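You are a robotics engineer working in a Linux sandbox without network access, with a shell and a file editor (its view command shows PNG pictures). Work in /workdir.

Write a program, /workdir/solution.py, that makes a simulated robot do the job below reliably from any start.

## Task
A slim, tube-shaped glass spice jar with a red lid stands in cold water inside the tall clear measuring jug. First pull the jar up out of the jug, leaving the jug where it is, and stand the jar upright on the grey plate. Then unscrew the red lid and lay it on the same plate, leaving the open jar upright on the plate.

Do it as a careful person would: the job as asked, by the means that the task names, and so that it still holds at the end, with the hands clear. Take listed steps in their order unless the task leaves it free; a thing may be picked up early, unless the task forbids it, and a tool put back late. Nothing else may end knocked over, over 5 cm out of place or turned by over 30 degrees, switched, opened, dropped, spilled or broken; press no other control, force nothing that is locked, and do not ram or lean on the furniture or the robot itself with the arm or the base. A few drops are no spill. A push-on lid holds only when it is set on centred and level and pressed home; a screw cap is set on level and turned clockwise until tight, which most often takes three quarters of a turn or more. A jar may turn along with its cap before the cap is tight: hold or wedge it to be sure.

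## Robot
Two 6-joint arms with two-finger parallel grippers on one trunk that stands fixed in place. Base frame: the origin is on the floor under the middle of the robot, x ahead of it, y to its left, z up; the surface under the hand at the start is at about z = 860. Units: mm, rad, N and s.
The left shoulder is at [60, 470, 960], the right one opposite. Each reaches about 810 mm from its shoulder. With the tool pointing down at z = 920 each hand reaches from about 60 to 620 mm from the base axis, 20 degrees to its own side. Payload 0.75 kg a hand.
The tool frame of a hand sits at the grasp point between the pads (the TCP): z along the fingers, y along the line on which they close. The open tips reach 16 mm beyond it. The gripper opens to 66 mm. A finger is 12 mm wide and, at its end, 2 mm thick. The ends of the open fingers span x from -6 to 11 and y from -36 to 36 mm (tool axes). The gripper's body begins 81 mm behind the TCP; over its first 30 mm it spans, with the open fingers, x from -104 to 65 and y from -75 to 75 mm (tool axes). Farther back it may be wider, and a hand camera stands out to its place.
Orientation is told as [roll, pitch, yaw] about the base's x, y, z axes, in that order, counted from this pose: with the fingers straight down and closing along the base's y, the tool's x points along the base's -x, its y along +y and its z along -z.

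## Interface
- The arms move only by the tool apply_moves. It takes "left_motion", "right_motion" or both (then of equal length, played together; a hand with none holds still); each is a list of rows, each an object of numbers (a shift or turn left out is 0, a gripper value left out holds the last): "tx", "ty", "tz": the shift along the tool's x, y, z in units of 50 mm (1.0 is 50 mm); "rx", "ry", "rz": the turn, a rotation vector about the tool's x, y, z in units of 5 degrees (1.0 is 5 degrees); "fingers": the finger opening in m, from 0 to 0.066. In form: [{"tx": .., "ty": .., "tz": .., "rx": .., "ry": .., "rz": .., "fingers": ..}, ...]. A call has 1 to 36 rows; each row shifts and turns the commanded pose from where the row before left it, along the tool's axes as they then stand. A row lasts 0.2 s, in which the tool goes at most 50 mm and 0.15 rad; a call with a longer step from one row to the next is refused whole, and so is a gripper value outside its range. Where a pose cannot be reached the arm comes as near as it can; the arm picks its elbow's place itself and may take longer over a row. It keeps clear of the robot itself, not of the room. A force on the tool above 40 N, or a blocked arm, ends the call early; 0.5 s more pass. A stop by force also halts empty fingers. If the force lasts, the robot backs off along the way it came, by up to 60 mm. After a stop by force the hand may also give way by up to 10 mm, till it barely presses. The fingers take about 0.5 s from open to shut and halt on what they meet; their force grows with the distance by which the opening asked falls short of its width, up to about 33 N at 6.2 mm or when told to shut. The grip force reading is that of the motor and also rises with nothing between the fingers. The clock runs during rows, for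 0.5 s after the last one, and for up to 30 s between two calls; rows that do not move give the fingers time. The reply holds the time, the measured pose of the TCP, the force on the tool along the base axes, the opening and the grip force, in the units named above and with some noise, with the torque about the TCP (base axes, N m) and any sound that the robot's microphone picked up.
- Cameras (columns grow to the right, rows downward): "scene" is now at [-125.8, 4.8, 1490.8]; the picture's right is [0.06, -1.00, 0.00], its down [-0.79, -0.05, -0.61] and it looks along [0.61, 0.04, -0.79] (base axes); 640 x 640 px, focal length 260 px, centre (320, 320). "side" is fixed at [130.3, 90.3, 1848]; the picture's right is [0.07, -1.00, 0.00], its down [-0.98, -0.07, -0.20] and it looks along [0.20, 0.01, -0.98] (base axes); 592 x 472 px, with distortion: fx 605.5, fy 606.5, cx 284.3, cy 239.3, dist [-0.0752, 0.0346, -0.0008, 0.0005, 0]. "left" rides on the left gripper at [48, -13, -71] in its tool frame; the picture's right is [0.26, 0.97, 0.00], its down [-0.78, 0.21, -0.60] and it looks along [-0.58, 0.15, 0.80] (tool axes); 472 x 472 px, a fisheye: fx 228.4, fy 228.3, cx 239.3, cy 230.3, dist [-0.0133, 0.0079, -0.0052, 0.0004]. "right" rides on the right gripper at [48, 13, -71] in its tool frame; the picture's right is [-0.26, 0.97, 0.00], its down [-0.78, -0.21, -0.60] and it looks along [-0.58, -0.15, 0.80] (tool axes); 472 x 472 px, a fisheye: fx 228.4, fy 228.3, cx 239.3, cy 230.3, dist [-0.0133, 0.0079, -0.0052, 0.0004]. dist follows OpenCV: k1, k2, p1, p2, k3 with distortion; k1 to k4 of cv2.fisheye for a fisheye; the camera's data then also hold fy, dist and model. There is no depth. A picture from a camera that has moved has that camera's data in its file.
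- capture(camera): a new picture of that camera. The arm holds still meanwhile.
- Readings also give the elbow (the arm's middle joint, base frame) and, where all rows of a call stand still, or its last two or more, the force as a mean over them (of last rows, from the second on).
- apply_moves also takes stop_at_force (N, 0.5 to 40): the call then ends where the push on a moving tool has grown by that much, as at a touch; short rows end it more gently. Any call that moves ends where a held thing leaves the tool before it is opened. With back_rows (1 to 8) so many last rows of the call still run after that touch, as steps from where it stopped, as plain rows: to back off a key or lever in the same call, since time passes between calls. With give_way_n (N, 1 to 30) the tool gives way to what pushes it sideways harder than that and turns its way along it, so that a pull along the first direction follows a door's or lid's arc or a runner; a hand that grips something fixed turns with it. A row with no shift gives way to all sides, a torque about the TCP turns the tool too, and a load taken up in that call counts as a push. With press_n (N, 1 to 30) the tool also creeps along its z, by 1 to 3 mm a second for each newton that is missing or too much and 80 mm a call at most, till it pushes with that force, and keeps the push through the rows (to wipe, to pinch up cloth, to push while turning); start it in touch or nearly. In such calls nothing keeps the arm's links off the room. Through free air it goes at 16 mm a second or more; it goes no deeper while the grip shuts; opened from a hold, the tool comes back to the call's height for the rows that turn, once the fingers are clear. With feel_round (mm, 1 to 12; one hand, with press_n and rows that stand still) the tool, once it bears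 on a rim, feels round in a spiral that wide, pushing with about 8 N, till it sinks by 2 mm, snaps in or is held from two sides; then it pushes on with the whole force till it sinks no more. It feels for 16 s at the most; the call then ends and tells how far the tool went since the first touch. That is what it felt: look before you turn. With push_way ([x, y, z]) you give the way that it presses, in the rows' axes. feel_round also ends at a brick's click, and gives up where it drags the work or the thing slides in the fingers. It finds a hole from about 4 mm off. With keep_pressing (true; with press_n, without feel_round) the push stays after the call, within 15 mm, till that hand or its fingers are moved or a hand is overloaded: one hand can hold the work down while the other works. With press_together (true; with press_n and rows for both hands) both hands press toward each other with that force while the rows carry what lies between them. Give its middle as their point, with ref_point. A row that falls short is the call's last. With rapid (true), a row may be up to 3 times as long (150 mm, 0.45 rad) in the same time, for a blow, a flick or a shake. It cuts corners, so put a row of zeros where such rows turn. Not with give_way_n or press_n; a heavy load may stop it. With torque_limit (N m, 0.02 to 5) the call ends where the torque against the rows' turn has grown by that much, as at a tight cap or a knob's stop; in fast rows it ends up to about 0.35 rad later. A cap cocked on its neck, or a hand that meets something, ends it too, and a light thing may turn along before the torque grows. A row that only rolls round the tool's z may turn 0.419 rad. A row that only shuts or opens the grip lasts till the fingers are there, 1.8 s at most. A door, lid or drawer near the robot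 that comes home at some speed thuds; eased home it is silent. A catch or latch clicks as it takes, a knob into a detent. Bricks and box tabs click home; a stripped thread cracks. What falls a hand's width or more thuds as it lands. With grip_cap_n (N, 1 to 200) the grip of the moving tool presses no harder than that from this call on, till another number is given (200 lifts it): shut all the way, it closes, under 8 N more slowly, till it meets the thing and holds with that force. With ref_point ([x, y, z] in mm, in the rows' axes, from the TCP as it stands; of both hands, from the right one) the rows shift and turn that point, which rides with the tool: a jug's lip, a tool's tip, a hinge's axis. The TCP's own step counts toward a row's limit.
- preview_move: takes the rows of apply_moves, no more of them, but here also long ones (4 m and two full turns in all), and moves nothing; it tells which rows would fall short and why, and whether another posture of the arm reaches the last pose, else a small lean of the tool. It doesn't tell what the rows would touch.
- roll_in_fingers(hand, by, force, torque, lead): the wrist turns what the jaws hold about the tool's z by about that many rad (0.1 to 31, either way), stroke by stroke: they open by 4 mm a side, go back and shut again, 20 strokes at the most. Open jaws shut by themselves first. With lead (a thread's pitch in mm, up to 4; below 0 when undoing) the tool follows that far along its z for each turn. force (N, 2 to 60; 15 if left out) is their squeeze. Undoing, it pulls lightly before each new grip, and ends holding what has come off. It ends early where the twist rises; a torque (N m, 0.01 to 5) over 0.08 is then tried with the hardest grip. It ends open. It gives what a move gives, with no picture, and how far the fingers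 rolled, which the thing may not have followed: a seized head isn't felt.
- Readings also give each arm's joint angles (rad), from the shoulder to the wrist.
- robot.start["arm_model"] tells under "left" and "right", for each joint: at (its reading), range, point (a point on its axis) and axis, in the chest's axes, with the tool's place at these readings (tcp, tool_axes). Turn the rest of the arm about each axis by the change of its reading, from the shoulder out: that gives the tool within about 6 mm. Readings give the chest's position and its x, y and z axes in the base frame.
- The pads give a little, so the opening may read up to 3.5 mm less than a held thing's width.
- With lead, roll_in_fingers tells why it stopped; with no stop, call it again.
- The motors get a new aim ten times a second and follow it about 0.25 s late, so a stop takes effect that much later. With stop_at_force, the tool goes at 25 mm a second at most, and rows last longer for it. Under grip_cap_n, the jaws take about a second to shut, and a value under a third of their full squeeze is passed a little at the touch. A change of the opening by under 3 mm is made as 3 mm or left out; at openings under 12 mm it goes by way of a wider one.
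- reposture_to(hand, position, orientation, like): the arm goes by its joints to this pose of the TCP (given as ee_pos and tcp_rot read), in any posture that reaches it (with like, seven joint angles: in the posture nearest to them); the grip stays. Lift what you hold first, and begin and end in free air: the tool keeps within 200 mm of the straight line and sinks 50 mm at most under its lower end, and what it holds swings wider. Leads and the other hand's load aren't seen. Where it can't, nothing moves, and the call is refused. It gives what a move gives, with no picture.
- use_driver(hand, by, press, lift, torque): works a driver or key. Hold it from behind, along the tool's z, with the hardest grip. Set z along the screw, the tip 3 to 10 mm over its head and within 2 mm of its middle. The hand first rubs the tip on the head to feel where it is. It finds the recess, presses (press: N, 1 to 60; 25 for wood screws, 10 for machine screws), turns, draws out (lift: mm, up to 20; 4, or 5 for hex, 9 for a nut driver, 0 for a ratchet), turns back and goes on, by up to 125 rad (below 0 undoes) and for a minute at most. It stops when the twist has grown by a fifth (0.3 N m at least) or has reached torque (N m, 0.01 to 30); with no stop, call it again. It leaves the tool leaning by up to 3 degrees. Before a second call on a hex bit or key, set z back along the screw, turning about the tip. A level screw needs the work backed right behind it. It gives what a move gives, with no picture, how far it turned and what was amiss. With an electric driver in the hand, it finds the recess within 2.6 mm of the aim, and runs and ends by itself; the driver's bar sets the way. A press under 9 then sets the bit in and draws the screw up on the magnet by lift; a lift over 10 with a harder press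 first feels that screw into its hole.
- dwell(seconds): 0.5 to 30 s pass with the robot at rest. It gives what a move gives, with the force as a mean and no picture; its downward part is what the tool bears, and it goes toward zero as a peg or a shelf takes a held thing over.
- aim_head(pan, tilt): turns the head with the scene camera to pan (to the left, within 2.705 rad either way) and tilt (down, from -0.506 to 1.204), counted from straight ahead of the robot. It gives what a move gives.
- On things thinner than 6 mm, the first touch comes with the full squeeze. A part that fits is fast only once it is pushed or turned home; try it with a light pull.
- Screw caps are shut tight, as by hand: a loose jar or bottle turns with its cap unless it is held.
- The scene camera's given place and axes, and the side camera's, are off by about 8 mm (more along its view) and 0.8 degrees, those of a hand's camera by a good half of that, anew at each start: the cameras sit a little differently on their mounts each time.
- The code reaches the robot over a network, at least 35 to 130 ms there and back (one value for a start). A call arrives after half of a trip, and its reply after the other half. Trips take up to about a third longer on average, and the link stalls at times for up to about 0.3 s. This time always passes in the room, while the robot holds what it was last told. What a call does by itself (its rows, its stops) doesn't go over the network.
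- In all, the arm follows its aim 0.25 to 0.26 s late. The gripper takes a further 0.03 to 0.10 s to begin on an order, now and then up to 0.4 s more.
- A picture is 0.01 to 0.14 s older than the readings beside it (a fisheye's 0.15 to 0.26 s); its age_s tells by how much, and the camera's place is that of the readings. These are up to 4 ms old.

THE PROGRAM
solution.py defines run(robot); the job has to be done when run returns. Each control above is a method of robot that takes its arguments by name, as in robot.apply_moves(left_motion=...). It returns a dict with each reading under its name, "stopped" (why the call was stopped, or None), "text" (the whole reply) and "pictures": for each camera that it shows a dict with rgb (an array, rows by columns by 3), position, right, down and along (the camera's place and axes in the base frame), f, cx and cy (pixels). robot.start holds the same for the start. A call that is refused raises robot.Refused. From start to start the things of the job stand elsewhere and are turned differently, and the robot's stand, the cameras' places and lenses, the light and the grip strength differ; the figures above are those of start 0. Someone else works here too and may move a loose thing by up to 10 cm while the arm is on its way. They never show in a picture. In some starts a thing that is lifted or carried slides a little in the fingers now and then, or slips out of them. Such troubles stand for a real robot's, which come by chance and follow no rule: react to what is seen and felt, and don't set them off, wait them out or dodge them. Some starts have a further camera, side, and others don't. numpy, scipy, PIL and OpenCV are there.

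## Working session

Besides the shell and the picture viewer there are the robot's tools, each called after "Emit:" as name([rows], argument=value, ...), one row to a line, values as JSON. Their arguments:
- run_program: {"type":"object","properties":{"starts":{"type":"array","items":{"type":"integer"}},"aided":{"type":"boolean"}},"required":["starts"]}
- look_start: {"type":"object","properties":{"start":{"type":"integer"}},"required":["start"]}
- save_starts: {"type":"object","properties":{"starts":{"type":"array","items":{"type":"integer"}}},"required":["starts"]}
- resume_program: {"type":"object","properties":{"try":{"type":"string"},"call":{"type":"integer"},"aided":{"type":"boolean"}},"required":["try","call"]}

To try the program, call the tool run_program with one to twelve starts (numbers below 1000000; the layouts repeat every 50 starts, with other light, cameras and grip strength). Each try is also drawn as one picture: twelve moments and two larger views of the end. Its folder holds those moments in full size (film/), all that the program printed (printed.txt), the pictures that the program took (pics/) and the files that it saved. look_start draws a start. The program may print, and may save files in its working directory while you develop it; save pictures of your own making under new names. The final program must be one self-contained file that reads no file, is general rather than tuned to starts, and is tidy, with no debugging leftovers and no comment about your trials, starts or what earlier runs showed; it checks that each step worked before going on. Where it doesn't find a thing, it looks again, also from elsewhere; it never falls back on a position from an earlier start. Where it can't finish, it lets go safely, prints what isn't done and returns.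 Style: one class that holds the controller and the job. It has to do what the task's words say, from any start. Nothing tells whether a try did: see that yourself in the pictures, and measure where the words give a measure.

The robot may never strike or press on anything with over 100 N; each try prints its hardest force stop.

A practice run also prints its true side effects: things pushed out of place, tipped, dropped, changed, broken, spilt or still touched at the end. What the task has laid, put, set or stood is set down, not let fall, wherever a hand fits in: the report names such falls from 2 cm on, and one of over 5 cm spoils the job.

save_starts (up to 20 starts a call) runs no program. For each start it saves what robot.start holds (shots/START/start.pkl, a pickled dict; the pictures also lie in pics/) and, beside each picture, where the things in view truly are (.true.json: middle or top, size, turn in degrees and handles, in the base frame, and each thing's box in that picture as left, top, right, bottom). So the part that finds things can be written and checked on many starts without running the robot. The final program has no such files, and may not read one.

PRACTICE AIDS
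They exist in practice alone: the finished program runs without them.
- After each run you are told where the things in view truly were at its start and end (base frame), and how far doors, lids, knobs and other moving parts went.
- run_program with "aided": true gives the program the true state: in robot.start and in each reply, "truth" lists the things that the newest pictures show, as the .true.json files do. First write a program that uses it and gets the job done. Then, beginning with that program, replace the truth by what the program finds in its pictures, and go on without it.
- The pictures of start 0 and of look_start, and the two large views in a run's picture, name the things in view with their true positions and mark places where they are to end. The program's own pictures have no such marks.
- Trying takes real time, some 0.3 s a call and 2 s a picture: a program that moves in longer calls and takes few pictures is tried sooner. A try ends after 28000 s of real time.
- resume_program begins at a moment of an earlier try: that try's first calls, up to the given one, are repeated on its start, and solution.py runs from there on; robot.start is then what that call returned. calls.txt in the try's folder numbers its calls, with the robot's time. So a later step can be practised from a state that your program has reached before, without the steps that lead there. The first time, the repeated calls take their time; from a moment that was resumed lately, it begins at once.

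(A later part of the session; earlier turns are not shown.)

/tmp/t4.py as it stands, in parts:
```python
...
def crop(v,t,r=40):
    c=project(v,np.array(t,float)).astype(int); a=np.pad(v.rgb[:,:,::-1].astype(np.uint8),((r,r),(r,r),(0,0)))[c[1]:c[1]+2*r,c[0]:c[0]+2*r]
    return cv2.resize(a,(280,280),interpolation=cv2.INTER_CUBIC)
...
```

Emit:
run_program(starts=[6109,7009,7052,7106,7160,7214,7268,7322,7376,7430,7484,7538])

```text
start 6109: the program ran to its end; ended at 329 s after 217 calls; force stops 0; side effects: none; picture: runs/088_start6109/film.png
truly, at the start (base frame, mm): saffron jar middle [396.0, 150.0, 914.0], turned -90.0 degrees; side plate middle [456.0, -32.0, 870.0], turned 178.0 degrees; lid middle [396.0, 150.0, 958.0], turned -90.0 degrees; measuring jug middle [411.0, 150.0, 932.0], turned 0.0 degrees; pestle middle [586.0, 450.0, 879.0], turned -82.0 degrees; dish of chopped pistachios middle [650.0, 250.0, 875.0], turned -90.0 degrees; utensil drawer middle [513.0, 110.0, 742.0], slid to 0.0 (shut 0.0, open 340.0)
truly, at the end (base frame, mm): saffron jar middle [462.0, -14.0, 916.0], turned -151.0 degrees; side plate middle [454.0, -32.0, 870.0], turned 176.0 degrees; measuring jug middle [411.0, 150.0, 932.0], turned 0.0 degrees; lid middle [420.0, -68.0, 875.0], turned -139.0 degrees; pestle middle [586.0, 450.0, 879.0], turned -82.0 degrees
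truly, parts that move: utensil drawer slides from 0 (shut) to 340 (open) mm: 0 at the start, 0 to 0 on the way, 0 at the end
Done: the open jar and its lid are on the plate.

start 7009: the program ran to its end; ended at 342 s after 214 calls; force stops 0; side effects: none; picture: runs/088_start7009/film.png
truly, at the start (base frame, mm): saffron jar middle [396.0, 150.0, 914.0], turned -90.0 degrees; side plate middle [456.0, -32.0, 870.0], turned 178.0 degrees; lid middle [396.0, 150.0, 958.0], turned -90.0 degrees; measuring jug middle [411.0, 150.0, 932.0], turned 0.0 degrees; utensil drawer middle [513.0, 110.0, 742.0], slid to 0.0 (shut 0.0, open 340.0); dish of chopped pistachios middle [650.0, 250.0, 875.0], turned -90.0 degrees
truly, at the end (base frame, mm): saffron jar middle [464.0, -15.0, 916.0], turned -142.0 degrees; side plate middle [454.0, -32.0, 870.0], turned 176.0 degrees; measuring jug middle [411.0, 150.0, 932.0], turned 0.0 degrees; lid middle [424.0, -70.0, 875.0], turned -137.0 degrees; pestle middle [586.0, 450.0, 879.0], turned -82.0 degrees
truly, parts that move: utensil drawer slides from 0 (shut) to 340 (open) mm: 0 at the start, 0 to 0 on the way, 0 at the end
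Done: the open jar and its lid are on the plate.

start 7052: the program ran to its end; ended at 360 s after 223 calls; force stops 0; side effects: none; picture: runs/088_start7052/film.png
truly, at the start (base frame, mm): saffron jar middle [490.0, 214.0, 914.0], turned -90.0 degrees; side plate middle [459.0, 11.0, 870.0], turned 11.0 degrees; lid middle [490.0, 214.0, 958.0], turned -90.0 degrees; measuring jug middle [505.0, 214.0, 932.0], turned 0.0 degrees; utensil drawer middle [563.0, 110.0, 742.0], slid to 0.0 (shut 0.0, open 340.0)
truly, at the end (base frame, mm): saffron jar middle [474.0, 31.0, 916.0], turned -160.0 degrees; side plate middle [459.0, 10.0, 870.0], turned 12.0 degrees; measuring jug middle [505.0, 214.0, 932.0], turned 0.0 degrees; lid middle [422.0, -13.0, 875.0], turned -147.0 degrees
truly, parts that move: utensil drawer slides from 0 (shut) to 340 (open) mm: 0 at the start, 0 to 0 on the way, 0 at the end
Done: the open jar and its lid are on the plate.

start 7106: the program ran to its end; ended at 400 s after 251 calls; force stops 0; side effects: none; picture: runs/088_start7106/film.png
truly, at the start (base frame, mm): saffron jar middle [490.0, 117.0, 914.0], turned -90.0 degrees; side plate middle [449.0, -134.0, 870.0], turned 14.0 degrees; lid middle [490.0, 117.0, 958.0], turned -90.0 degrees; measuring jug middle [505.0, 117.0, 932.0], turned 0.0 degrees
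truly, at the end (base frame, mm): saffron jar middle [465.0, -118.0, 916.0], turned -162.0 degrees; side plate middle [449.0, -134.0, 870.0], turned 14.0 degrees; lid middle [404.0, -153.0, 875.0], turned -145.0 degrees; measuring jug middle [505.0, 117.0, 932.0], turned 0.0 degrees
truly, parts that move: utensil drawer slides from 0 (shut) to 340 (open) mm: 0 at the start, 0 to 0 on the way, 0 at the end
Done: the open jar and its lid are on the plate.

start 7160: the program ran to its end; ended at 319 s after 212 calls; force stops 0; side effects: none; picture: runs/088_start7160/film.png
truly, at the start (base frame, mm): saffron jar middle [440.0, 191.0, 914.0], turned -90.0 degrees; side plate middle [407.0, -157.0, 870.0], turned 47.0 degrees; lid middle [440.0, 191.0, 958.0], turned -90.0 degrees; measuring jug middle [455.0, 191.0, 932.0], turned 0.0 degrees; utensil drawer middle [513.0, 110.0, 742.0], slid to 0.0 (shut 0.0, open 340.0)
truly, at the end (base frame, mm): saffron jar middle [421.0, -141.0, 916.0], turned -154.0 degrees; side plate middle [406.0, -156.0, 870.0], turned 46.0 degrees; measuring jug middle [455.0, 191.0, 932.0], turned 0.0 degrees; lid middle [375.0, -187.0, 875.0], turned -155.0 degrees
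truly, parts that move: utensil drawer slides from 0 (shut) to 340 (open) mm: 0 at the start, 0 to 0 on the way, 0 at the end; linen drawer slides from 0 (shut) to 340 (open) mm: 0 at the start, 0 to 0 on the way, 0 at the end
Done: the open jar and its lid are on the plate.

start 7214: the program ran to its end; ended at 344 s after 217 calls; force stops 0; side effects: none; picture: runs/088_start7214/film.png
truly, at the start (base frame, mm): saffron jar middle [490.0, 260.0, 914.0], turned -90.0 degrees; side plate middle [460.0, -139.0, 870.0], turned 96.0 degrees; lid middle [490.0, 260.0, 958.0], turned -90.0 degrees; measuring jug middle [505.0, 260.0, 932.0], turned 0.0 degrees; linen drawer middle [563.0, -520.0, 742.0], slid to 0.0 (shut 0.0, open 340.0); spatula middle [730.0, -385.0, 864.0], turned -8.0 degrees; teaspoon middle [740.0, -445.0, 867.0], turned -5.0 degrees; nankhatai round middle [700.0, -705.0, 873.0], turned 10.0 degrees
truly, at the end (base frame, mm): saffron jar middle [475.0, -130.0, 916.0], turned 178.0 degrees; side plate middle [458.0, -138.0, 870.0], turned 94.0 degrees; measuring jug middle [505.0, 260.0, 932.0], turned 0.0 degrees; lid middle [430.0, -176.0, 875.0], turned -164.0 degrees
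truly, parts that move: linen drawer slides from 0 (shut) to 340 (open) mm: 0 at the start, 0 to 0 on the way, 0 at the end; utensil drawer slides from 0 (shut) to 340 (open) mm: 0 at the start, 0 to 0 on the way, 0 at the end
Done: the open jar and its lid are on the plate.

start 7268: the program ran to its end; ended at 366 s after 248 calls; force stops 0; side effects: none; picture: runs/088_start7268/film.png
truly, at the start (base frame, mm): saffron jar middle [390.0, 142.0, 914.0], turned -90.0 degrees; side plate middle [384.0, -233.0, 870.0], turned -167.0 degrees; lid middle [390.0, 142.0, 958.0], turned -90.0 degrees; measuring jug middle [405.0, 142.0, 932.0], turned 0.0 degrees; dish of chopped pistachios middle [600.0, 200.0, 875.0], turned -90.0 degrees; pestle middle [580.0, 442.0, 879.0], turned -82.0 degrees; utensil drawer middle [463.0, 60.0, 742.0], slid to 0.0 (shut 0.0, open 340.0); pinch bowl middle [663.0, -11.0, 881.0], turned -90.0 degrees; ramekin of semolina middle [720.0, 210.0, 883.0], turned -90.0 degrees
truly, at the end (base frame, mm): saffron jar middle [389.0, -231.0, 916.0], turned -166.0 degrees; side plate middle [382.0, -236.0, 870.0], turned -165.0 degrees; lid middle [344.0, -273.0, 875.0], turned -149.0 degrees; measuring jug middle [405.0, 142.0, 932.0], turned 0.0 degrees; pestle middle [580.0, 442.0, 879.0], turned -82.0 degrees; dish of chopped pistachios middle [600.0, 200.0, 875.0], turned -90.0 degrees
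truly, parts that move: utensil drawer slides from 0 (shut) to 340 (open) mm: 0 at the start, 0 to 0 on the way, 0 at the end; linen drawer slides from 0 (shut) to 340 (open) mm: 0 at the start, 0 to 0 on the way, 0 at the end
Trouble in stand_jar: stopped in row 7 (left hand): the held thing left the tool; the commanded pose is now the measured one
Trouble in loosen_lid: stopped in row 9 (right hand): the held thing left the tool; the commanded pose is now the measured one
Done: the open jar and its lid are on the plate.

start 7322: the program ran to its end; ended at 325 s after 212 calls; force stops 0; side effects: none; picture: runs/088_start7322/film.png
truly, at the start (base frame, mm): saffron jar middle [410.0, 150.0, 914.0], turned -90.0 degrees; side plate middle [401.0, -50.0, 870.0], turned -74.0 degrees; lid middle [410.0, 150.0, 958.0], turned -90.0 degrees; measuring jug middle [425.0, 150.0, 932.0], turned 0.0 degrees; pestle middle [600.0, 450.0, 879.0], turned -82.0 degrees; dish of chopped pistachios middle [650.0, 250.0, 875.0], turned -90.0 degrees; utensil drawer middle [513.0, 110.0, 742.0], slid to 0.0 (shut 0.0, open 340.0); ramekin of semolina middle [770.0, 260.0, 883.0], turned -90.0 degrees
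truly, at the end (base frame, mm): saffron jar middle [415.0, -41.0, 916.0], turned -151.0 degrees; side plate middle [401.0, -50.0, 870.0], turned -73.0 degrees; measuring jug middle [425.0, 150.0, 932.0], turned 0.0 degrees; lid middle [367.0, -82.0, 875.0], turned -137.0 degrees; pestle middle [600.0, 450.0, 879.0], turned -82.0 degrees
truly, parts that move: utensil drawer slides from 0 (shut) to 340 (open) mm: 0 at the start, 0 to 0 on the way, 0 at the end
Done: the open jar and its lid are on the plate.

start 7376: the program ran to its end; ended at 305 s after 191 calls; force stops 0; side effects: none; picture: runs/088_start7376/film.png
truly, at the start (base frame, mm): saffron jar middle [390.0, 243.0, 914.0], turned -90.0 degrees; side plate middle [378.0, 46.0, 870.0], turned -16.0 degrees; lid middle [390.0, 243.0, 958.0], turned -90.0 degrees; measuring jug middle [405.0, 243.0, 932.0], turned 0.0 degrees; spatula middle [630.0, -385.0, 864.0], turned -8.0 degrees; linen drawer middle [463.0, -520.0, 742.0], slid to 0.0 (shut 0.0, open 340.0); teaspoon middle [640.0, -445.0, 867.0], turned -5.0 degrees; nankhatai round middle [600.0, -705.0, 873.0], turned 10.0 degrees; dish of chopped pistachios middle [600.0, 300.0, 875.0], turned -90.0 degrees; pestle middle [580.0, 543.0, 879.0], turned -82.0 degrees; nankhatai round middle [710.0, -705.0, 873.0], turned -172.0 degrees; nankhatai round middle [600.0, -815.0, 873.0], turned 160.0 degrees
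truly, at the end (base frame, mm): saffron jar middle [391.0, 33.0, 916.0], turned -60.0 degrees; side plate middle [379.0, 47.0, 870.0], turned -18.0 degrees; measuring jug middle [405.0, 243.0, 932.0], turned 0.0 degrees; lid middle [348.0, 81.0, 875.0], turned -71.0 degrees; dish of chopped pistachios middle [600.0, 300.0, 875.0], turned -90.0 degrees; pestle middle [580.0, 543.0, 879.0], turned -82.0 degrees; spatula middle [630.0, -385.0, 864.0], turned -8.0 degrees
truly, parts that move: linen drawer slides from 0 (shut) to 340 (open) mm: 0 at the start, 0 to 0 on the way, 0 at the end; utensil drawer slides from 0 (shut) to 340 (open) mm: 0 at the start, 0 to 0 on the way, 0 at the end
Done: the open jar and its lid are on the plate.

start 7430: the program ran to its end; ended at 314 s after 205 calls; force stops 0; side effects: none; picture: runs/088_start7430/film.png
truly, at the start (base frame, mm): saffron jar middle [440.0, 261.0, 914.0], turned -90.0 degrees; side plate middle [387.0, -113.0, 870.0], turned -112.0 degrees; lid middle [440.0, 261.0, 958.0], turned -90.0 degrees; measuring jug middle [455.0, 261.0, 932.0], turned 0.0 degrees; dish of chopped pistachios middle [650.0, 300.0, 875.0], turned -90.0 degrees; utensil drawer middle [513.0, 160.0, 742.0], slid to 0.0 (shut 0.0, open 340.0); pestle middle [630.0, 561.0, 879.0], turned -82.0 degrees
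truly, at the end (base frame, mm): saffron jar middle [391.0, -109.0, 916.0], turned -165.0 degrees; side plate middle [385.0, -116.0, 870.0], turned -114.0 degrees; measuring jug middle [455.0, 261.0, 932.0], turned 0.0 degrees; lid middle [357.0, -161.0, 877.0], turned -162.0 degrees
truly, parts that move: utensil drawer slides from 0 (shut) to 340 (open) mm: 0 at the start, 0 to 0 on the way, 0 at the end; linen drawer slides from 0 (shut) to 340 (open) mm: 0 at the start, 0 to 0 on the way, 0 at the end
Done: the open jar and its lid are on the plate.

start 7484: the program ran to its end; ended at 358 s after 222 calls; force stops 0; side effects: none; picture: runs/088_start7484/film.png
truly, at the start (base frame, mm): saffron jar middle [490.0, 136.0, 914.0], turned -90.0 degrees; side plate middle [424.0, -144.0, 870.0], turned -99.0 degrees; lid middle [490.0, 136.0, 958.0], turned -90.0 degrees; measuring jug middle [505.0, 136.0, 932.0], turned 0.0 degrees; utensil drawer middle [563.0, 160.0, 742.0], slid to 0.0 (shut 0.0, open 340.0); dish of chopped pistachios middle [700.0, 300.0, 875.0], turned -90.0 degrees; pestle middle [680.0, 436.0, 879.0], turned -82.0 degrees
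truly, at the end (base frame, mm): saffron jar middle [438.0, -134.0, 916.0], turned -168.0 degrees; side plate middle [424.0, -144.0, 870.0], turned -99.0 degrees; lid middle [386.0, -180.0, 875.0], turned -151.0 degrees; measuring jug middle [505.0, 136.0, 932.0], turned 0.0 degrees
truly, parts that move: utensil drawer slides from 0 (shut) to 340 (open) mm: 0 at the start, 0 to 0 on the way, 0 at the end; linen drawer slides from 0 (shut) to 340 (open) mm: 0 at the start, 0 to 0 on the way, 0 at the end
Done: the open jar and its lid are on the plate.

start 7538: the program ran to its end; ended at 397 s after 250 calls; force stops 0; side effects: none; picture: runs/088_start7538/film.png
truly, at the start (base frame, mm): saffron jar middle [440.0, 116.0, 914.0], turned -90.0 degrees; side plate middle [426.0, -213.0, 870.0], turned -103.0 degrees; lid middle [440.0, 116.0, 958.0], turned -90.0 degrees; measuring jug middle [455.0, 116.0, 932.0], turned 0.0 degrees; utensil drawer middle [513.0, 110.0, 742.0], slid to 0.0 (shut 0.0, open 340.0); dish of chopped pistachios middle [650.0, 250.0, 875.0], turned -90.0 degrees; pestle middle [630.0, 416.0, 879.0], turned -82.0 degrees
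truly, at the end (base frame, mm): saffron jar middle [433.0, -199.0, 916.0], turned -151.0 degrees; side plate middle [425.0, -211.0, 870.0], turned -105.0 degrees; lid middle [390.0, -250.0, 877.0], turned -145.0 degrees; measuring jug middle [455.0, 116.0, 932.0], turned 0.0 degrees; pestle middle [630.0, 416.0, 879.0], turned -82.0 degrees
truly, parts that move: utensil drawer slides from 0 (shut) to 340 (open) mm: 0 at the start, 0 to 0 on the way, 0 at the end; linen drawer slides from 0 (shut) to 340 (open) mm: 0 at the start, 0 to 0 on the way, 0 at the end
Trouble in loosen_lid: stopped in row 13 (right hand): the held thing left the tool; the commanded pose is now the measured one
Trouble in loosen_lid: stopped in row 11 (right hand): the held thing left the tool; the commanded pose is now the measured one
Done: the open jar and its lid are on the plate.
```

View /workdir/runs/088_start7430/film.png

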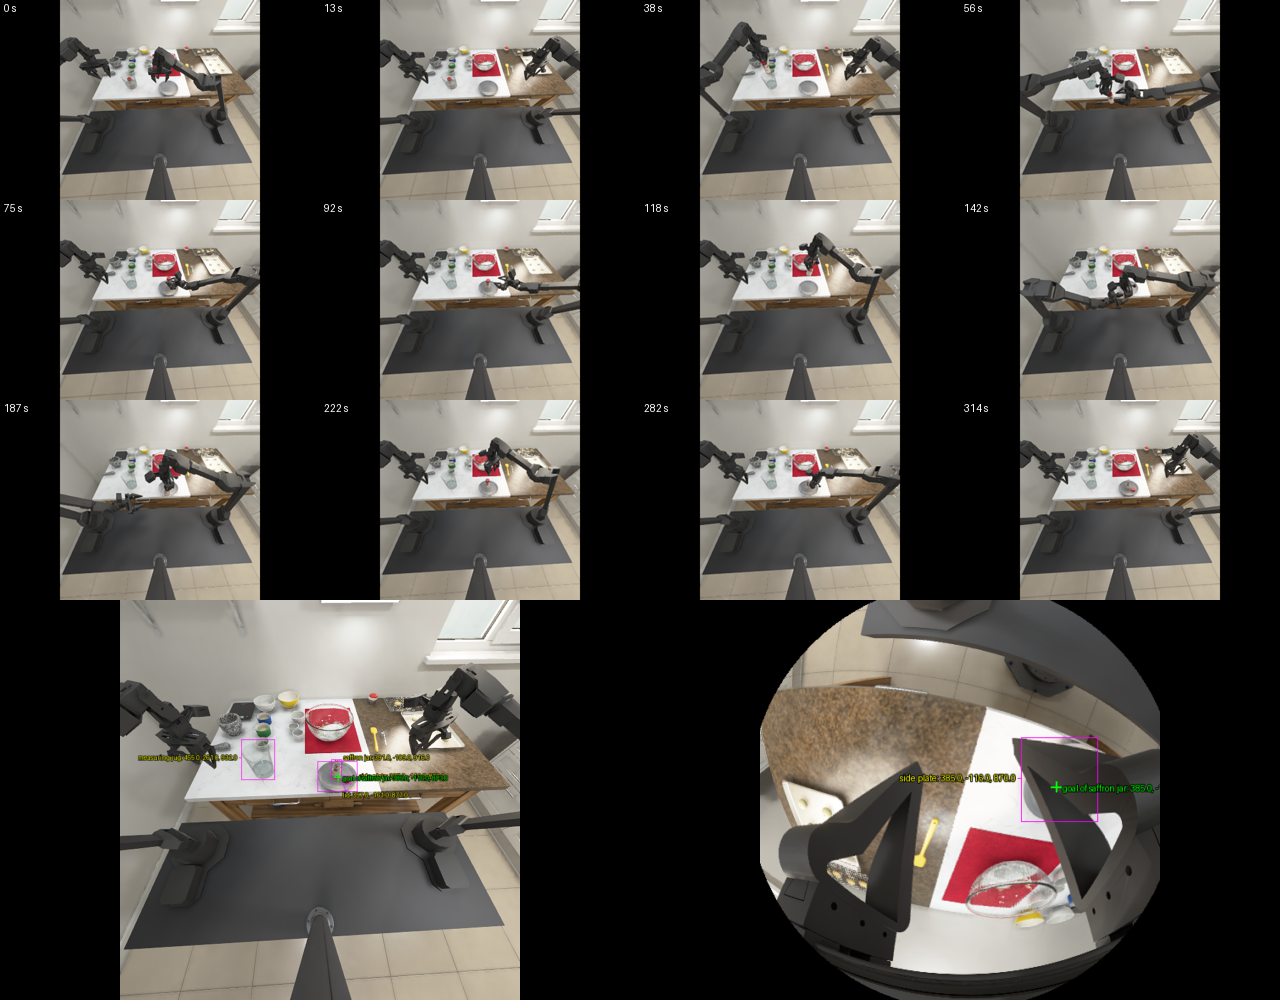

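Emit:
run_program(starts=[8003,8057,8111,8165,8219,8273,8327,8381,8435,8489,8543,8597])

```text
start 8003: the program ran to its end; ended at 316 s after 206 calls; force stops 0; side effects: none; picture: runs/089_start8003/film.png
truly, at the start (base frame, mm): saffron jar middle [440.0, 66.0, 914.0], turned -90.0 degrees; side plate middle [437.0, -189.0, 870.0], turned 113.0 degrees; lid middle [440.0, 66.0, 958.0], turned -90.0 degrees; measuring jug middle [455.0, 66.0, 932.0], turned 0.0 degrees; dish of chopped pistachios middle [650.0, 200.0, 875.0], turned -90.0 degrees; utensil drawer middle [513.0, 60.0, 742.0], slid to 0.0 (shut 0.0, open 340.0); pestle middle [630.0, 366.0, 879.0], turned -82.0 degrees
truly, at the end (base frame, mm): saffron jar middle [453.0, -171.0, 916.0], turned -138.0 degrees; side plate middle [437.0, -189.0, 870.0], turned 113.0 degrees; lid middle [399.0, -219.0, 875.0], turned -145.0 degrees; measuring jug middle [455.0, 66.0, 932.0], turned 0.0 degrees; pestle middle [630.0, 366.0, 879.0], turned -82.0 degrees
truly, parts that move: utensil drawer slides from 0 (shut) to 340 (open) mm: 0 at the start, 0 to 0 on the way, 0 at the end; linen drawer slides from 0 (shut) to 340 (open) mm: 0 at the start, 0 to 0 on the way, 0 at the end
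Done: the open jar and its lid are on the plate.

start 8057: the program ran to its end; ended at 337 s after 211 calls; force stops 0; side effects: none; picture: runs/089_start8057/film.png
truly, at the start (base frame, mm): saffron jar middle [440.0, 187.0, 914.0], turned -90.0 degrees; side plate middle [422.0, -123.0, 870.0], turned 96.0 degrees; lid middle [440.0, 187.0, 958.0], turned -90.0 degrees; measuring jug middle [455.0, 187.0, 932.0], turned 0.0 degrees; dish of chopped pistachios middle [650.0, 250.0, 875.0], turned -90.0 degrees; pestle middle [630.0, 487.0, 879.0], turned -82.0 degrees; utensil drawer middle [513.0, 110.0, 742.0], slid to 0.0 (shut 0.0, open 340.0)
truly, at the end (base frame, mm): saffron jar middle [440.0, -115.0, 916.0], turned -171.0 degrees; side plate middle [422.0, -123.0, 870.0], turned 97.0 degrees; measuring jug middle [455.0, 187.0, 932.0], turned 0.0 degrees; lid middle [390.0, -155.0, 875.0], turned -145.0 degrees
truly, parts that move: utensil drawer slides from 0 (shut) to 340 (open) mm: 0 at the start, 0 to 0 on the way, 0 at the end
Done: the open jar and its lid are on the plate.

start 8111: the program ran to its end; ended at 312 s after 208 calls; force stops 0; side effects: none; picture: runs/089_start8111/film.png
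truly, at the start (base frame, mm): saffron jar middle [440.0, 62.0, 914.0], turned -90.0 degrees; side plate middle [398.0, -212.0, 870.0], turned 110.0 degrees; lid middle [440.0, 62.0, 958.0], turned -90.0 degrees; measuring jug middle [455.0, 62.0, 932.0], turned 0.0 degrees; utensil drawer middle [513.0, 60.0, 742.0], slid to 0.0 (shut 0.0, open 340.0); dish of chopped pistachios middle [650.0, 200.0, 875.0], turned -90.0 degrees
truly, at the end (base frame, mm): saffron jar middle [413.0, -203.0, 916.0], turned -167.0 degrees; side plate middle [399.0, -213.0, 870.0], turned 113.0 degrees; lid middle [354.0, -240.0, 877.0], turned -140.0 degrees; measuring jug middle [455.0, 62.0, 932.0], turned 0.0 degrees; pestle middle [630.0, 362.0, 879.0], turned -82.0 degrees
truly, parts that move: utensil drawer slides from 0 (shut) to 340 (open) mm: 0 at the start, 0 to 0 on the way, 0 at the end; linen drawer slides from 0 (shut) to 340 (open) mm: 0 at the start, 0 to 0 on the way, 0 at the end
Done: the open jar and its lid are on the plate.

start 8165: the program ran to its end; ended at 411 s after 258 calls; force stops 0; side effects: none; picture: runs/089_start8165/film.png
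truly, at the start (base frame, mm): saffron jar middle [438.0, 100.0, 914.0], turned -90.0 degrees; side plate middle [461.0, -244.0, 870.0], turned -3.0 degrees; lid middle [438.0, 100.0, 958.0], turned -90.0 degrees; measuring jug middle [453.0, 100.0, 932.0], turned 0.0 degrees
truly, at the end (base frame, mm): saffron jar middle [478.0, -237.0, 916.0], turned 0.0 degrees; side plate middle [460.0, -245.0, 870.0], turned -3.0 degrees; lid middle [434.0, -276.0, 875.0], turned -4.0 degrees; measuring jug middle [453.0, 100.0, 932.0], turned 0.0 degrees; pestle middle [628.0, 400.0, 879.0], turned -82.0 degrees
truly, parts that move: utensil drawer slides from 0 (shut) to 340 (open) mm: 0 at the start, 0 to 0 on the way, 0 at the end; linen drawer slides from 0 (shut) to 340 (open) mm: 0 at the start, 0 to 0 on the way, 0 at the end
Trouble in stand_jar: stopped in row 10 (left hand): the held thing left the tool; the commanded pose is now the measured one
Trouble in loosen_lid: stopped in row 11 (right hand): the held thing left the tool; the commanded pose is now the measured one
Done: the open jar and its lid are on the plate.

start 8219: the program ran to its end; ended at 338 s after 215 calls; force stops 0; side effects: none; picture: runs/089_start8219/film.png
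truly, at the start (base frame, mm): saffron jar middle [408.0, 150.0, 914.0], turned -90.0 degrees; side plate middle [380.0, -232.0, 870.0], turned -89.0 degrees; lid middle [408.0, 150.0, 958.0], turned -90.0 degrees; measuring jug middle [423.0, 150.0, 932.0], turned 0.0 degrees; utensil drawer middle [513.0, 110.0, 742.0], slid to 0.0 (shut 0.0, open 340.0); dish of chopped pistachios middle [650.0, 250.0, 875.0], turned -90.0 degrees; pestle middle [598.0, 450.0, 879.0], turned -82.0 degrees
truly, at the end (base frame, mm): saffron jar middle [386.0, -220.0, 916.0], turned -171.0 degrees; side plate middle [377.0, -231.0, 870.0], turned -92.0 degrees; lid middle [342.0, -269.0, 875.0], turned -151.0 degrees; measuring jug middle [423.0, 150.0, 932.0], turned 0.0 degrees; pestle middle [598.0, 450.0, 879.0], turned -82.0 degrees
truly, parts that move: utensil drawer slides from 0 (shut) to 340 (open) mm: 0 at the start, 0 to 0 on the way, 0 at the end; linen drawer slides from 0 (shut) to 340 (open) mm: 0 at the start, 0 to 0 on the way, 0 at the end
Done: the open jar and its lid are on the plate.

start 8273: the program ran to its end; ended at 329 s after 214 calls; force stops 0; side effects: none; picture: runs/089_start8273/film.png
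truly, at the start (base frame, mm): saffron jar middle [440.0, 65.0, 914.0], turned -90.0 degrees; side plate middle [387.0, -154.0, 870.0], turned -170.0 degrees; lid middle [440.0, 65.0, 958.0], turned -90.0 degrees; measuring jug middle [455.0, 65.0, 932.0], turned 0.0 degrees; dish of chopped pistachios middle [650.0, 200.0, 875.0], turned -90.0 degrees; utensil drawer middle [513.0, 60.0, 742.0], slid to 0.0 (shut 0.0, open 340.0); pestle middle [630.0, 365.0, 879.0], turned -82.0 degrees
truly, at the end (base frame, mm): saffron jar middle [408.0, -147.0, 916.0], turned -133.0 degrees; side plate middle [388.0, -156.0, 870.0], turned -167.0 degrees; lid middle [360.0, -180.0, 875.0], turned -144.0 degrees; measuring jug middle [455.0, 65.0, 932.0], turned 0.0 degrees; pestle middle [630.0, 365.0, 879.0], turned -82.0 degrees
truly, parts that move: utensil drawer slides from 0 (shut) to 340 (open) mm: 0 at the start, 0 to 0 on the way, 0 at the end
Done: the open jar and its lid are on the plate.

start 8327: the program ran to its end; ended at 321 s after 213 calls; force stops 0; side effects: none; picture: runs/089_start8327/film.png
truly, at the start (base frame, mm): saffron jar middle [440.0, 84.0, 914.0], turned -90.0 degrees; side plate middle [421.0, -270.0, 870.0], turned 74.0 degrees; lid middle [440.0, 84.0, 958.0], turned -90.0 degrees; measuring jug middle [455.0, 84.0, 932.0], turned 0.0 degrees
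truly, at the end (base frame, mm): saffron jar middle [448.0, -263.0, 916.0], turned -143.0 degrees; side plate middle [421.0, -267.0, 870.0], turned 72.0 degrees; lid middle [388.0, -291.0, 875.0], turned -156.0 degrees; measuring jug middle [455.0, 84.0, 932.0], turned 0.0 degrees; pestle middle [630.0, 384.0, 879.0], turned -82.0 degrees
truly, parts that move: utensil drawer slides from 0 (shut) to 340 (open) mm: 0 at the start, 0 to 0 on the way, 0 at the end; linen drawer slides from 0 (shut) to 340 (open) mm: 0 at the start, 0 to 0 on the way, 0 at the end
Done: the open jar and its lid are on the plate.

start 8381: the program ran to its end; ended at 356 s after 223 calls; force stops 0; side effects: none; picture: runs/089_start8381/film.png
truly, at the start (base frame, mm): saffron jar middle [490.0, 166.0, 914.0], turned -90.0 degrees; side plate middle [455.0, -47.0, 870.0], turned 123.0 degrees; lid middle [490.0, 166.0, 958.0], turned -90.0 degrees; measuring jug middle [505.0, 166.0, 932.0], turned 0.0 degrees; dish of chopped pistachios middle [700.0, 300.0, 875.0], turned -90.0 degrees; pestle middle [680.0, 466.0, 879.0], turned -82.0 degrees; utensil drawer middle [563.0, 160.0, 742.0], slid to 0.0 (shut 0.0, open 340.0)
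truly, at the end (base frame, mm): saffron jar middle [466.0, -32.0, 916.0], turned -159.0 degrees; side plate middle [455.0, -47.0, 870.0], turned 123.0 degrees; measuring jug middle [505.0, 166.0, 932.0], turned 0.0 degrees; lid middle [419.0, -70.0, 875.0], turned -136.0 degrees
truly, parts that move: utensil drawer slides from 0 (shut) to 340 (open) mm: 0 at the start, 0 to 0 on the way, 0 at the end
Done: the open jar and its lid are on the plate.

start 8435: the program ran to its end; ended at 328 s after 213 calls; force stops 0; side effects: none; picture: runs/089_start8435/film.png
truly, at the start (base frame, mm): saffron jar middle [390.0, 101.0, 914.0], turned -90.0 degrees; side plate middle [365.0, -250.0, 870.0], turned 98.0 degrees; lid middle [390.0, 101.0, 958.0], turned -90.0 degrees; measuring jug middle [405.0, 101.0, 932.0], turned 0.0 degrees; dish of chopped pistachios middle [600.0, 250.0, 875.0], turned -90.0 degrees; utensil drawer middle [463.0, 110.0, 742.0], slid to 0.0 (shut 0.0, open 340.0); pestle middle [580.0, 401.0, 879.0], turned -82.0 degrees; mixing bowl middle [700.0, -150.0, 919.0], turned -90.0 degrees; pinch bowl middle [663.0, 39.0, 881.0], turned -90.0 degrees
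truly, at the end (base frame, mm): saffron jar middle [397.0, -237.0, 916.0], turned -133.0 degrees; side plate middle [366.0, -253.0, 870.0], turned 100.0 degrees; lid middle [332.0, -264.0, 875.0], turned -119.0 degrees; measuring jug middle [405.0, 101.0, 932.0], turned 0.0 degrees; pestle middle [580.0, 401.0, 879.0], turned -82.0 degrees; dish of chopped pistachios middle [600.0, 250.0, 875.0], turned -90.0 degrees
truly, parts that move: utensil drawer slides from 0 (shut) to 340 (open) mm: 0 at the start, 0 to 0 on the way, 0 at the end; linen drawer slides from 0 (shut) to 340 (open) mm: 0 at the start, 0 to 0 on the way, 0 at the end
Done: the open jar and its lid are on the plate.

start 8489: the program ran to its end; ended at 339 s after 223 calls; force stops 0; side effects: none; picture: runs/089_start8489/film.png
truly, at the start (base frame, mm): saffron jar middle [440.0, 44.0, 914.0], turned -90.0 degrees; side plate middle [402.0, -346.0, 870.0], turned 10.0 degrees; lid middle [440.0, 44.0, 958.0], turned -90.0 degrees; measuring jug middle [455.0, 44.0, 932.0], turned 0.0 degrees; mixing bowl middle [750.0, -200.0, 919.0], turned -90.0 degrees
truly, at the end (base frame, mm): saffron jar middle [424.0, -362.0, 916.0], turned -131.0 degrees; side plate middle [400.0, -351.0, 870.0], turned 12.0 degrees; lid middle [372.0, -376.0, 875.0], turned -166.0 degrees; measuring jug middle [455.0, 44.0, 932.0], turned 0.0 degrees; pestle middle [630.0, 344.0, 879.0], turned -82.0 degrees
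truly, parts that move: utensil drawer slides from 0 (shut) to 340 (open) mm: 0 at the start, 0 to 0 on the way, 0 at the end; linen drawer slides from 0 (shut) to 340 (open) mm: 0 at the start, 0 to 0 on the way, 0 at the end
Done: the open jar and its lid are on the plate.

start 8543: the program ran to its end; ended at 339 s after 215 calls; force stops 0; side effects: none; picture: runs/089_start8543/film.png
truly, at the start (base frame, mm): saffron jar middle [490.0, 142.0, 914.0], turned -90.0 degrees; side plate middle [429.0, -246.0, 870.0], turned 165.0 degrees; lid middle [490.0, 142.0, 958.0], turned -90.0 degrees; measuring jug middle [505.0, 142.0, 932.0], turned 0.0 degrees; utensil drawer middle [563.0, 160.0, 742.0], slid to 0.0 (shut 0.0, open 340.0)
truly, at the end (base frame, mm): saffron jar middle [448.0, -245.0, 916.0], turned 173.0 degrees; side plate middle [429.0, -247.0, 870.0], turned 166.0 degrees; lid middle [393.0, -268.0, 875.0], turned -160.0 degrees; measuring jug middle [505.0, 142.0, 932.0], turned 0.0 degrees
truly, parts that move: utensil drawer slides from 0 (shut) to 340 (open) mm: 0 at the start, 0 to 0 on the way, 0 at the end; linen drawer slides from 0 (shut) to 340 (open) mm: 0 at the start, 0 to 0 on the way, 0 at the end
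Done: the open jar and its lid are on the plate.

start 8597: the program ran to its end; ended at 366 s after 234 calls; force stops 0; side effects: none; picture: runs/089_start8597/film.png
truly, at the start (base frame, mm): saffron jar middle [387.0, 200.0, 914.0], turned -90.0 degrees; side plate middle [424.0, -57.0, 870.0], turned -71.0 degrees; lid middle [387.0, 200.0, 958.0], turned -90.0 degrees; measuring jug middle [402.0, 200.0, 932.0], turned 0.0 degrees; pestle middle [577.0, 500.0, 879.0], turned -82.0 degrees; dish of chopped pistachios middle [650.0, 300.0, 875.0], turned -90.0 degrees; utensil drawer middle [513.0, 160.0, 742.0], slid to 0.0 (shut 0.0, open 340.0); ramekin of semolina middle [770.0, 310.0, 883.0], turned -90.0 degrees; mortar middle [790.0, 500.0, 905.0], turned -90.0 degrees
truly, at the end (base frame, mm): saffron jar middle [436.0, -50.0, 916.0], turned -145.0 degrees; side plate middle [423.0, -61.0, 870.0], turned -68.0 degrees; measuring jug middle [402.0, 200.0, 932.0], turned 0.0 degrees; lid middle [399.0, -91.0, 875.0], turned -143.0 degrees; pestle middle [577.0, 500.0, 879.0], turned -82.0 degrees
truly, parts that move: utensil drawer slides from 0 (shut) to 340 (open) mm: 0 at the start, 0 to 0 on the way, 0 at the end
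Trouble in loosen_lid: stopped in row 10 (right hand): the held thing left the tool; the commanded pose is now the measured one
Done: the open jar and its lid are on the plate.
```

```bash
cd /workdir && python3 - <<'EOF'
import glob,os
from PIL import Image,ImageDraw
runs=sorted(glob.glob('runs/088_start*')+glob.glob('runs/089_start*'))
m=Image.new('RGB',(6*230,4*230))
import numpy as np
for i,d in enumerate(runs):
    f=sorted(f for f in glob.glob(d+'/pics/*.png') if f.endswith(('_right.png','_left.png')))[-1]
    im=Image.open(f).convert('RGB').crop((130,70,360,300))
    ImageDraw.Draw(im).text((4,4),d.split('start')[1],fill=(0,0,255))
    m.paste(im,(230*(i%6),230*(i//6)))
m.save('out/m.png')
used={}
for d in glob.glob('runs/*_start*'): used.setdefault(d.split('start')[1],[]).append(d[5:8])
print({d.split('start')[1]:used[d.split('start')[1]] for d in runs if len(used[d.split('start')[1]])>1})
EOF
cmp solution.py runs/089_start8597/solution.py && cmp solution.py runs/088_start7009/solution.py && echo same; grep -c Trouble runs/08[89]_start*/printed.txt | grep -v ":0"; grep -n "#" solution.py
```

```text
{'6109': ['088', '087']}
same
runs/088_start7268/printed.txt:2
runs/088_start7538/printed.txt:2
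runs/089_start8165/printed.txt:2
runs/089_start8597/printed.txt:1
21:# The things. Round shapes are rings of (depth under the lid's top, radius).
30:# The way of working. The loosening turn is shorter than the thread.
36:# The robot. The parts of a hand are in the tool's axes, with the fingers shut.
180:    # ---- Moving
345:    # ---- Seeing
473:                continue  # the red spice in the open jar
656:    # ---- Holding
1000:    # ---- The job
```

View /workdir/out/m.png

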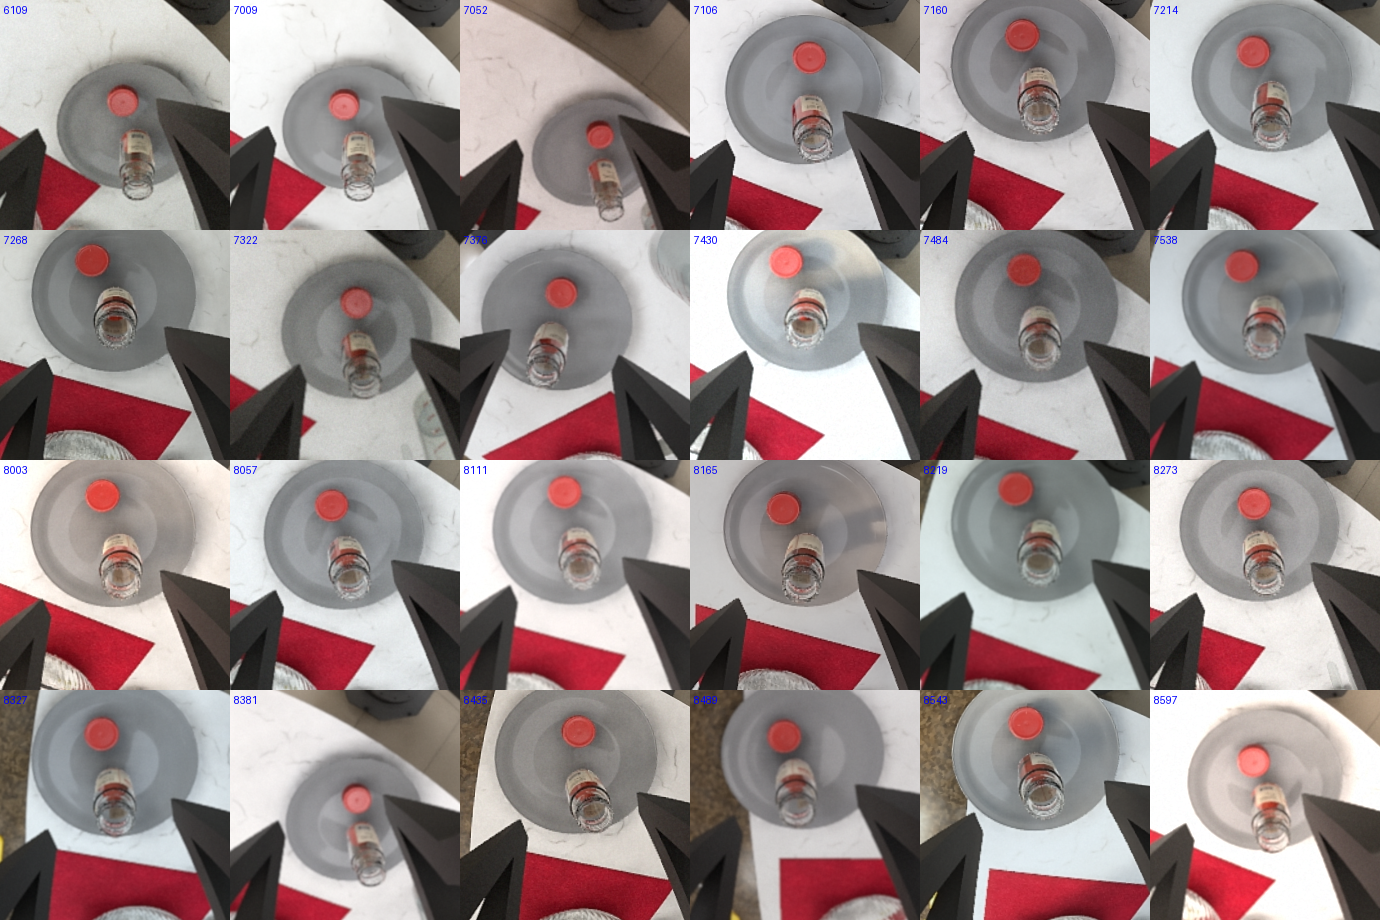

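View /workdir/runs/089_start8165/film.png

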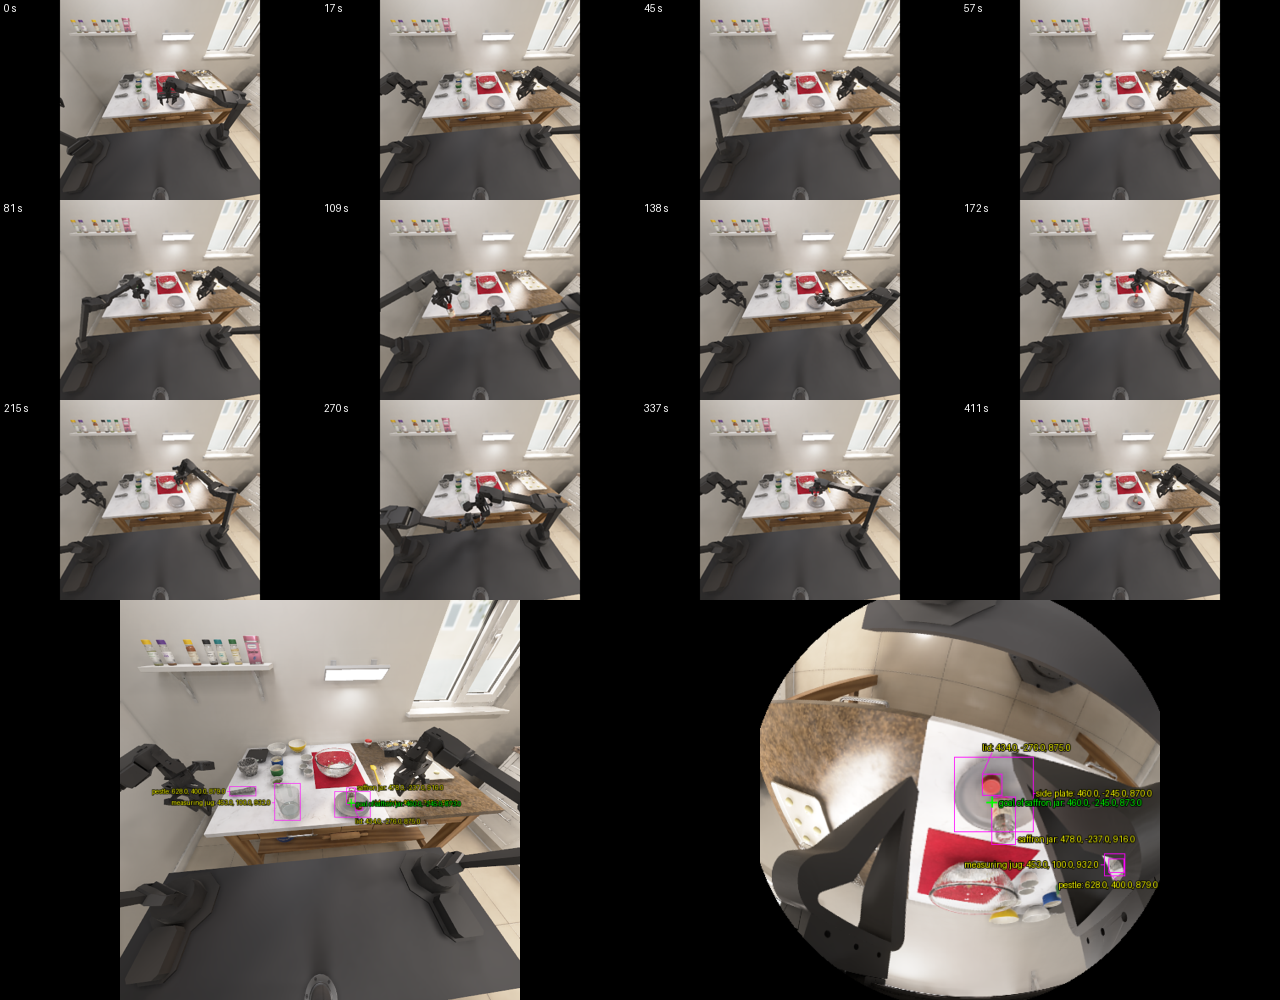

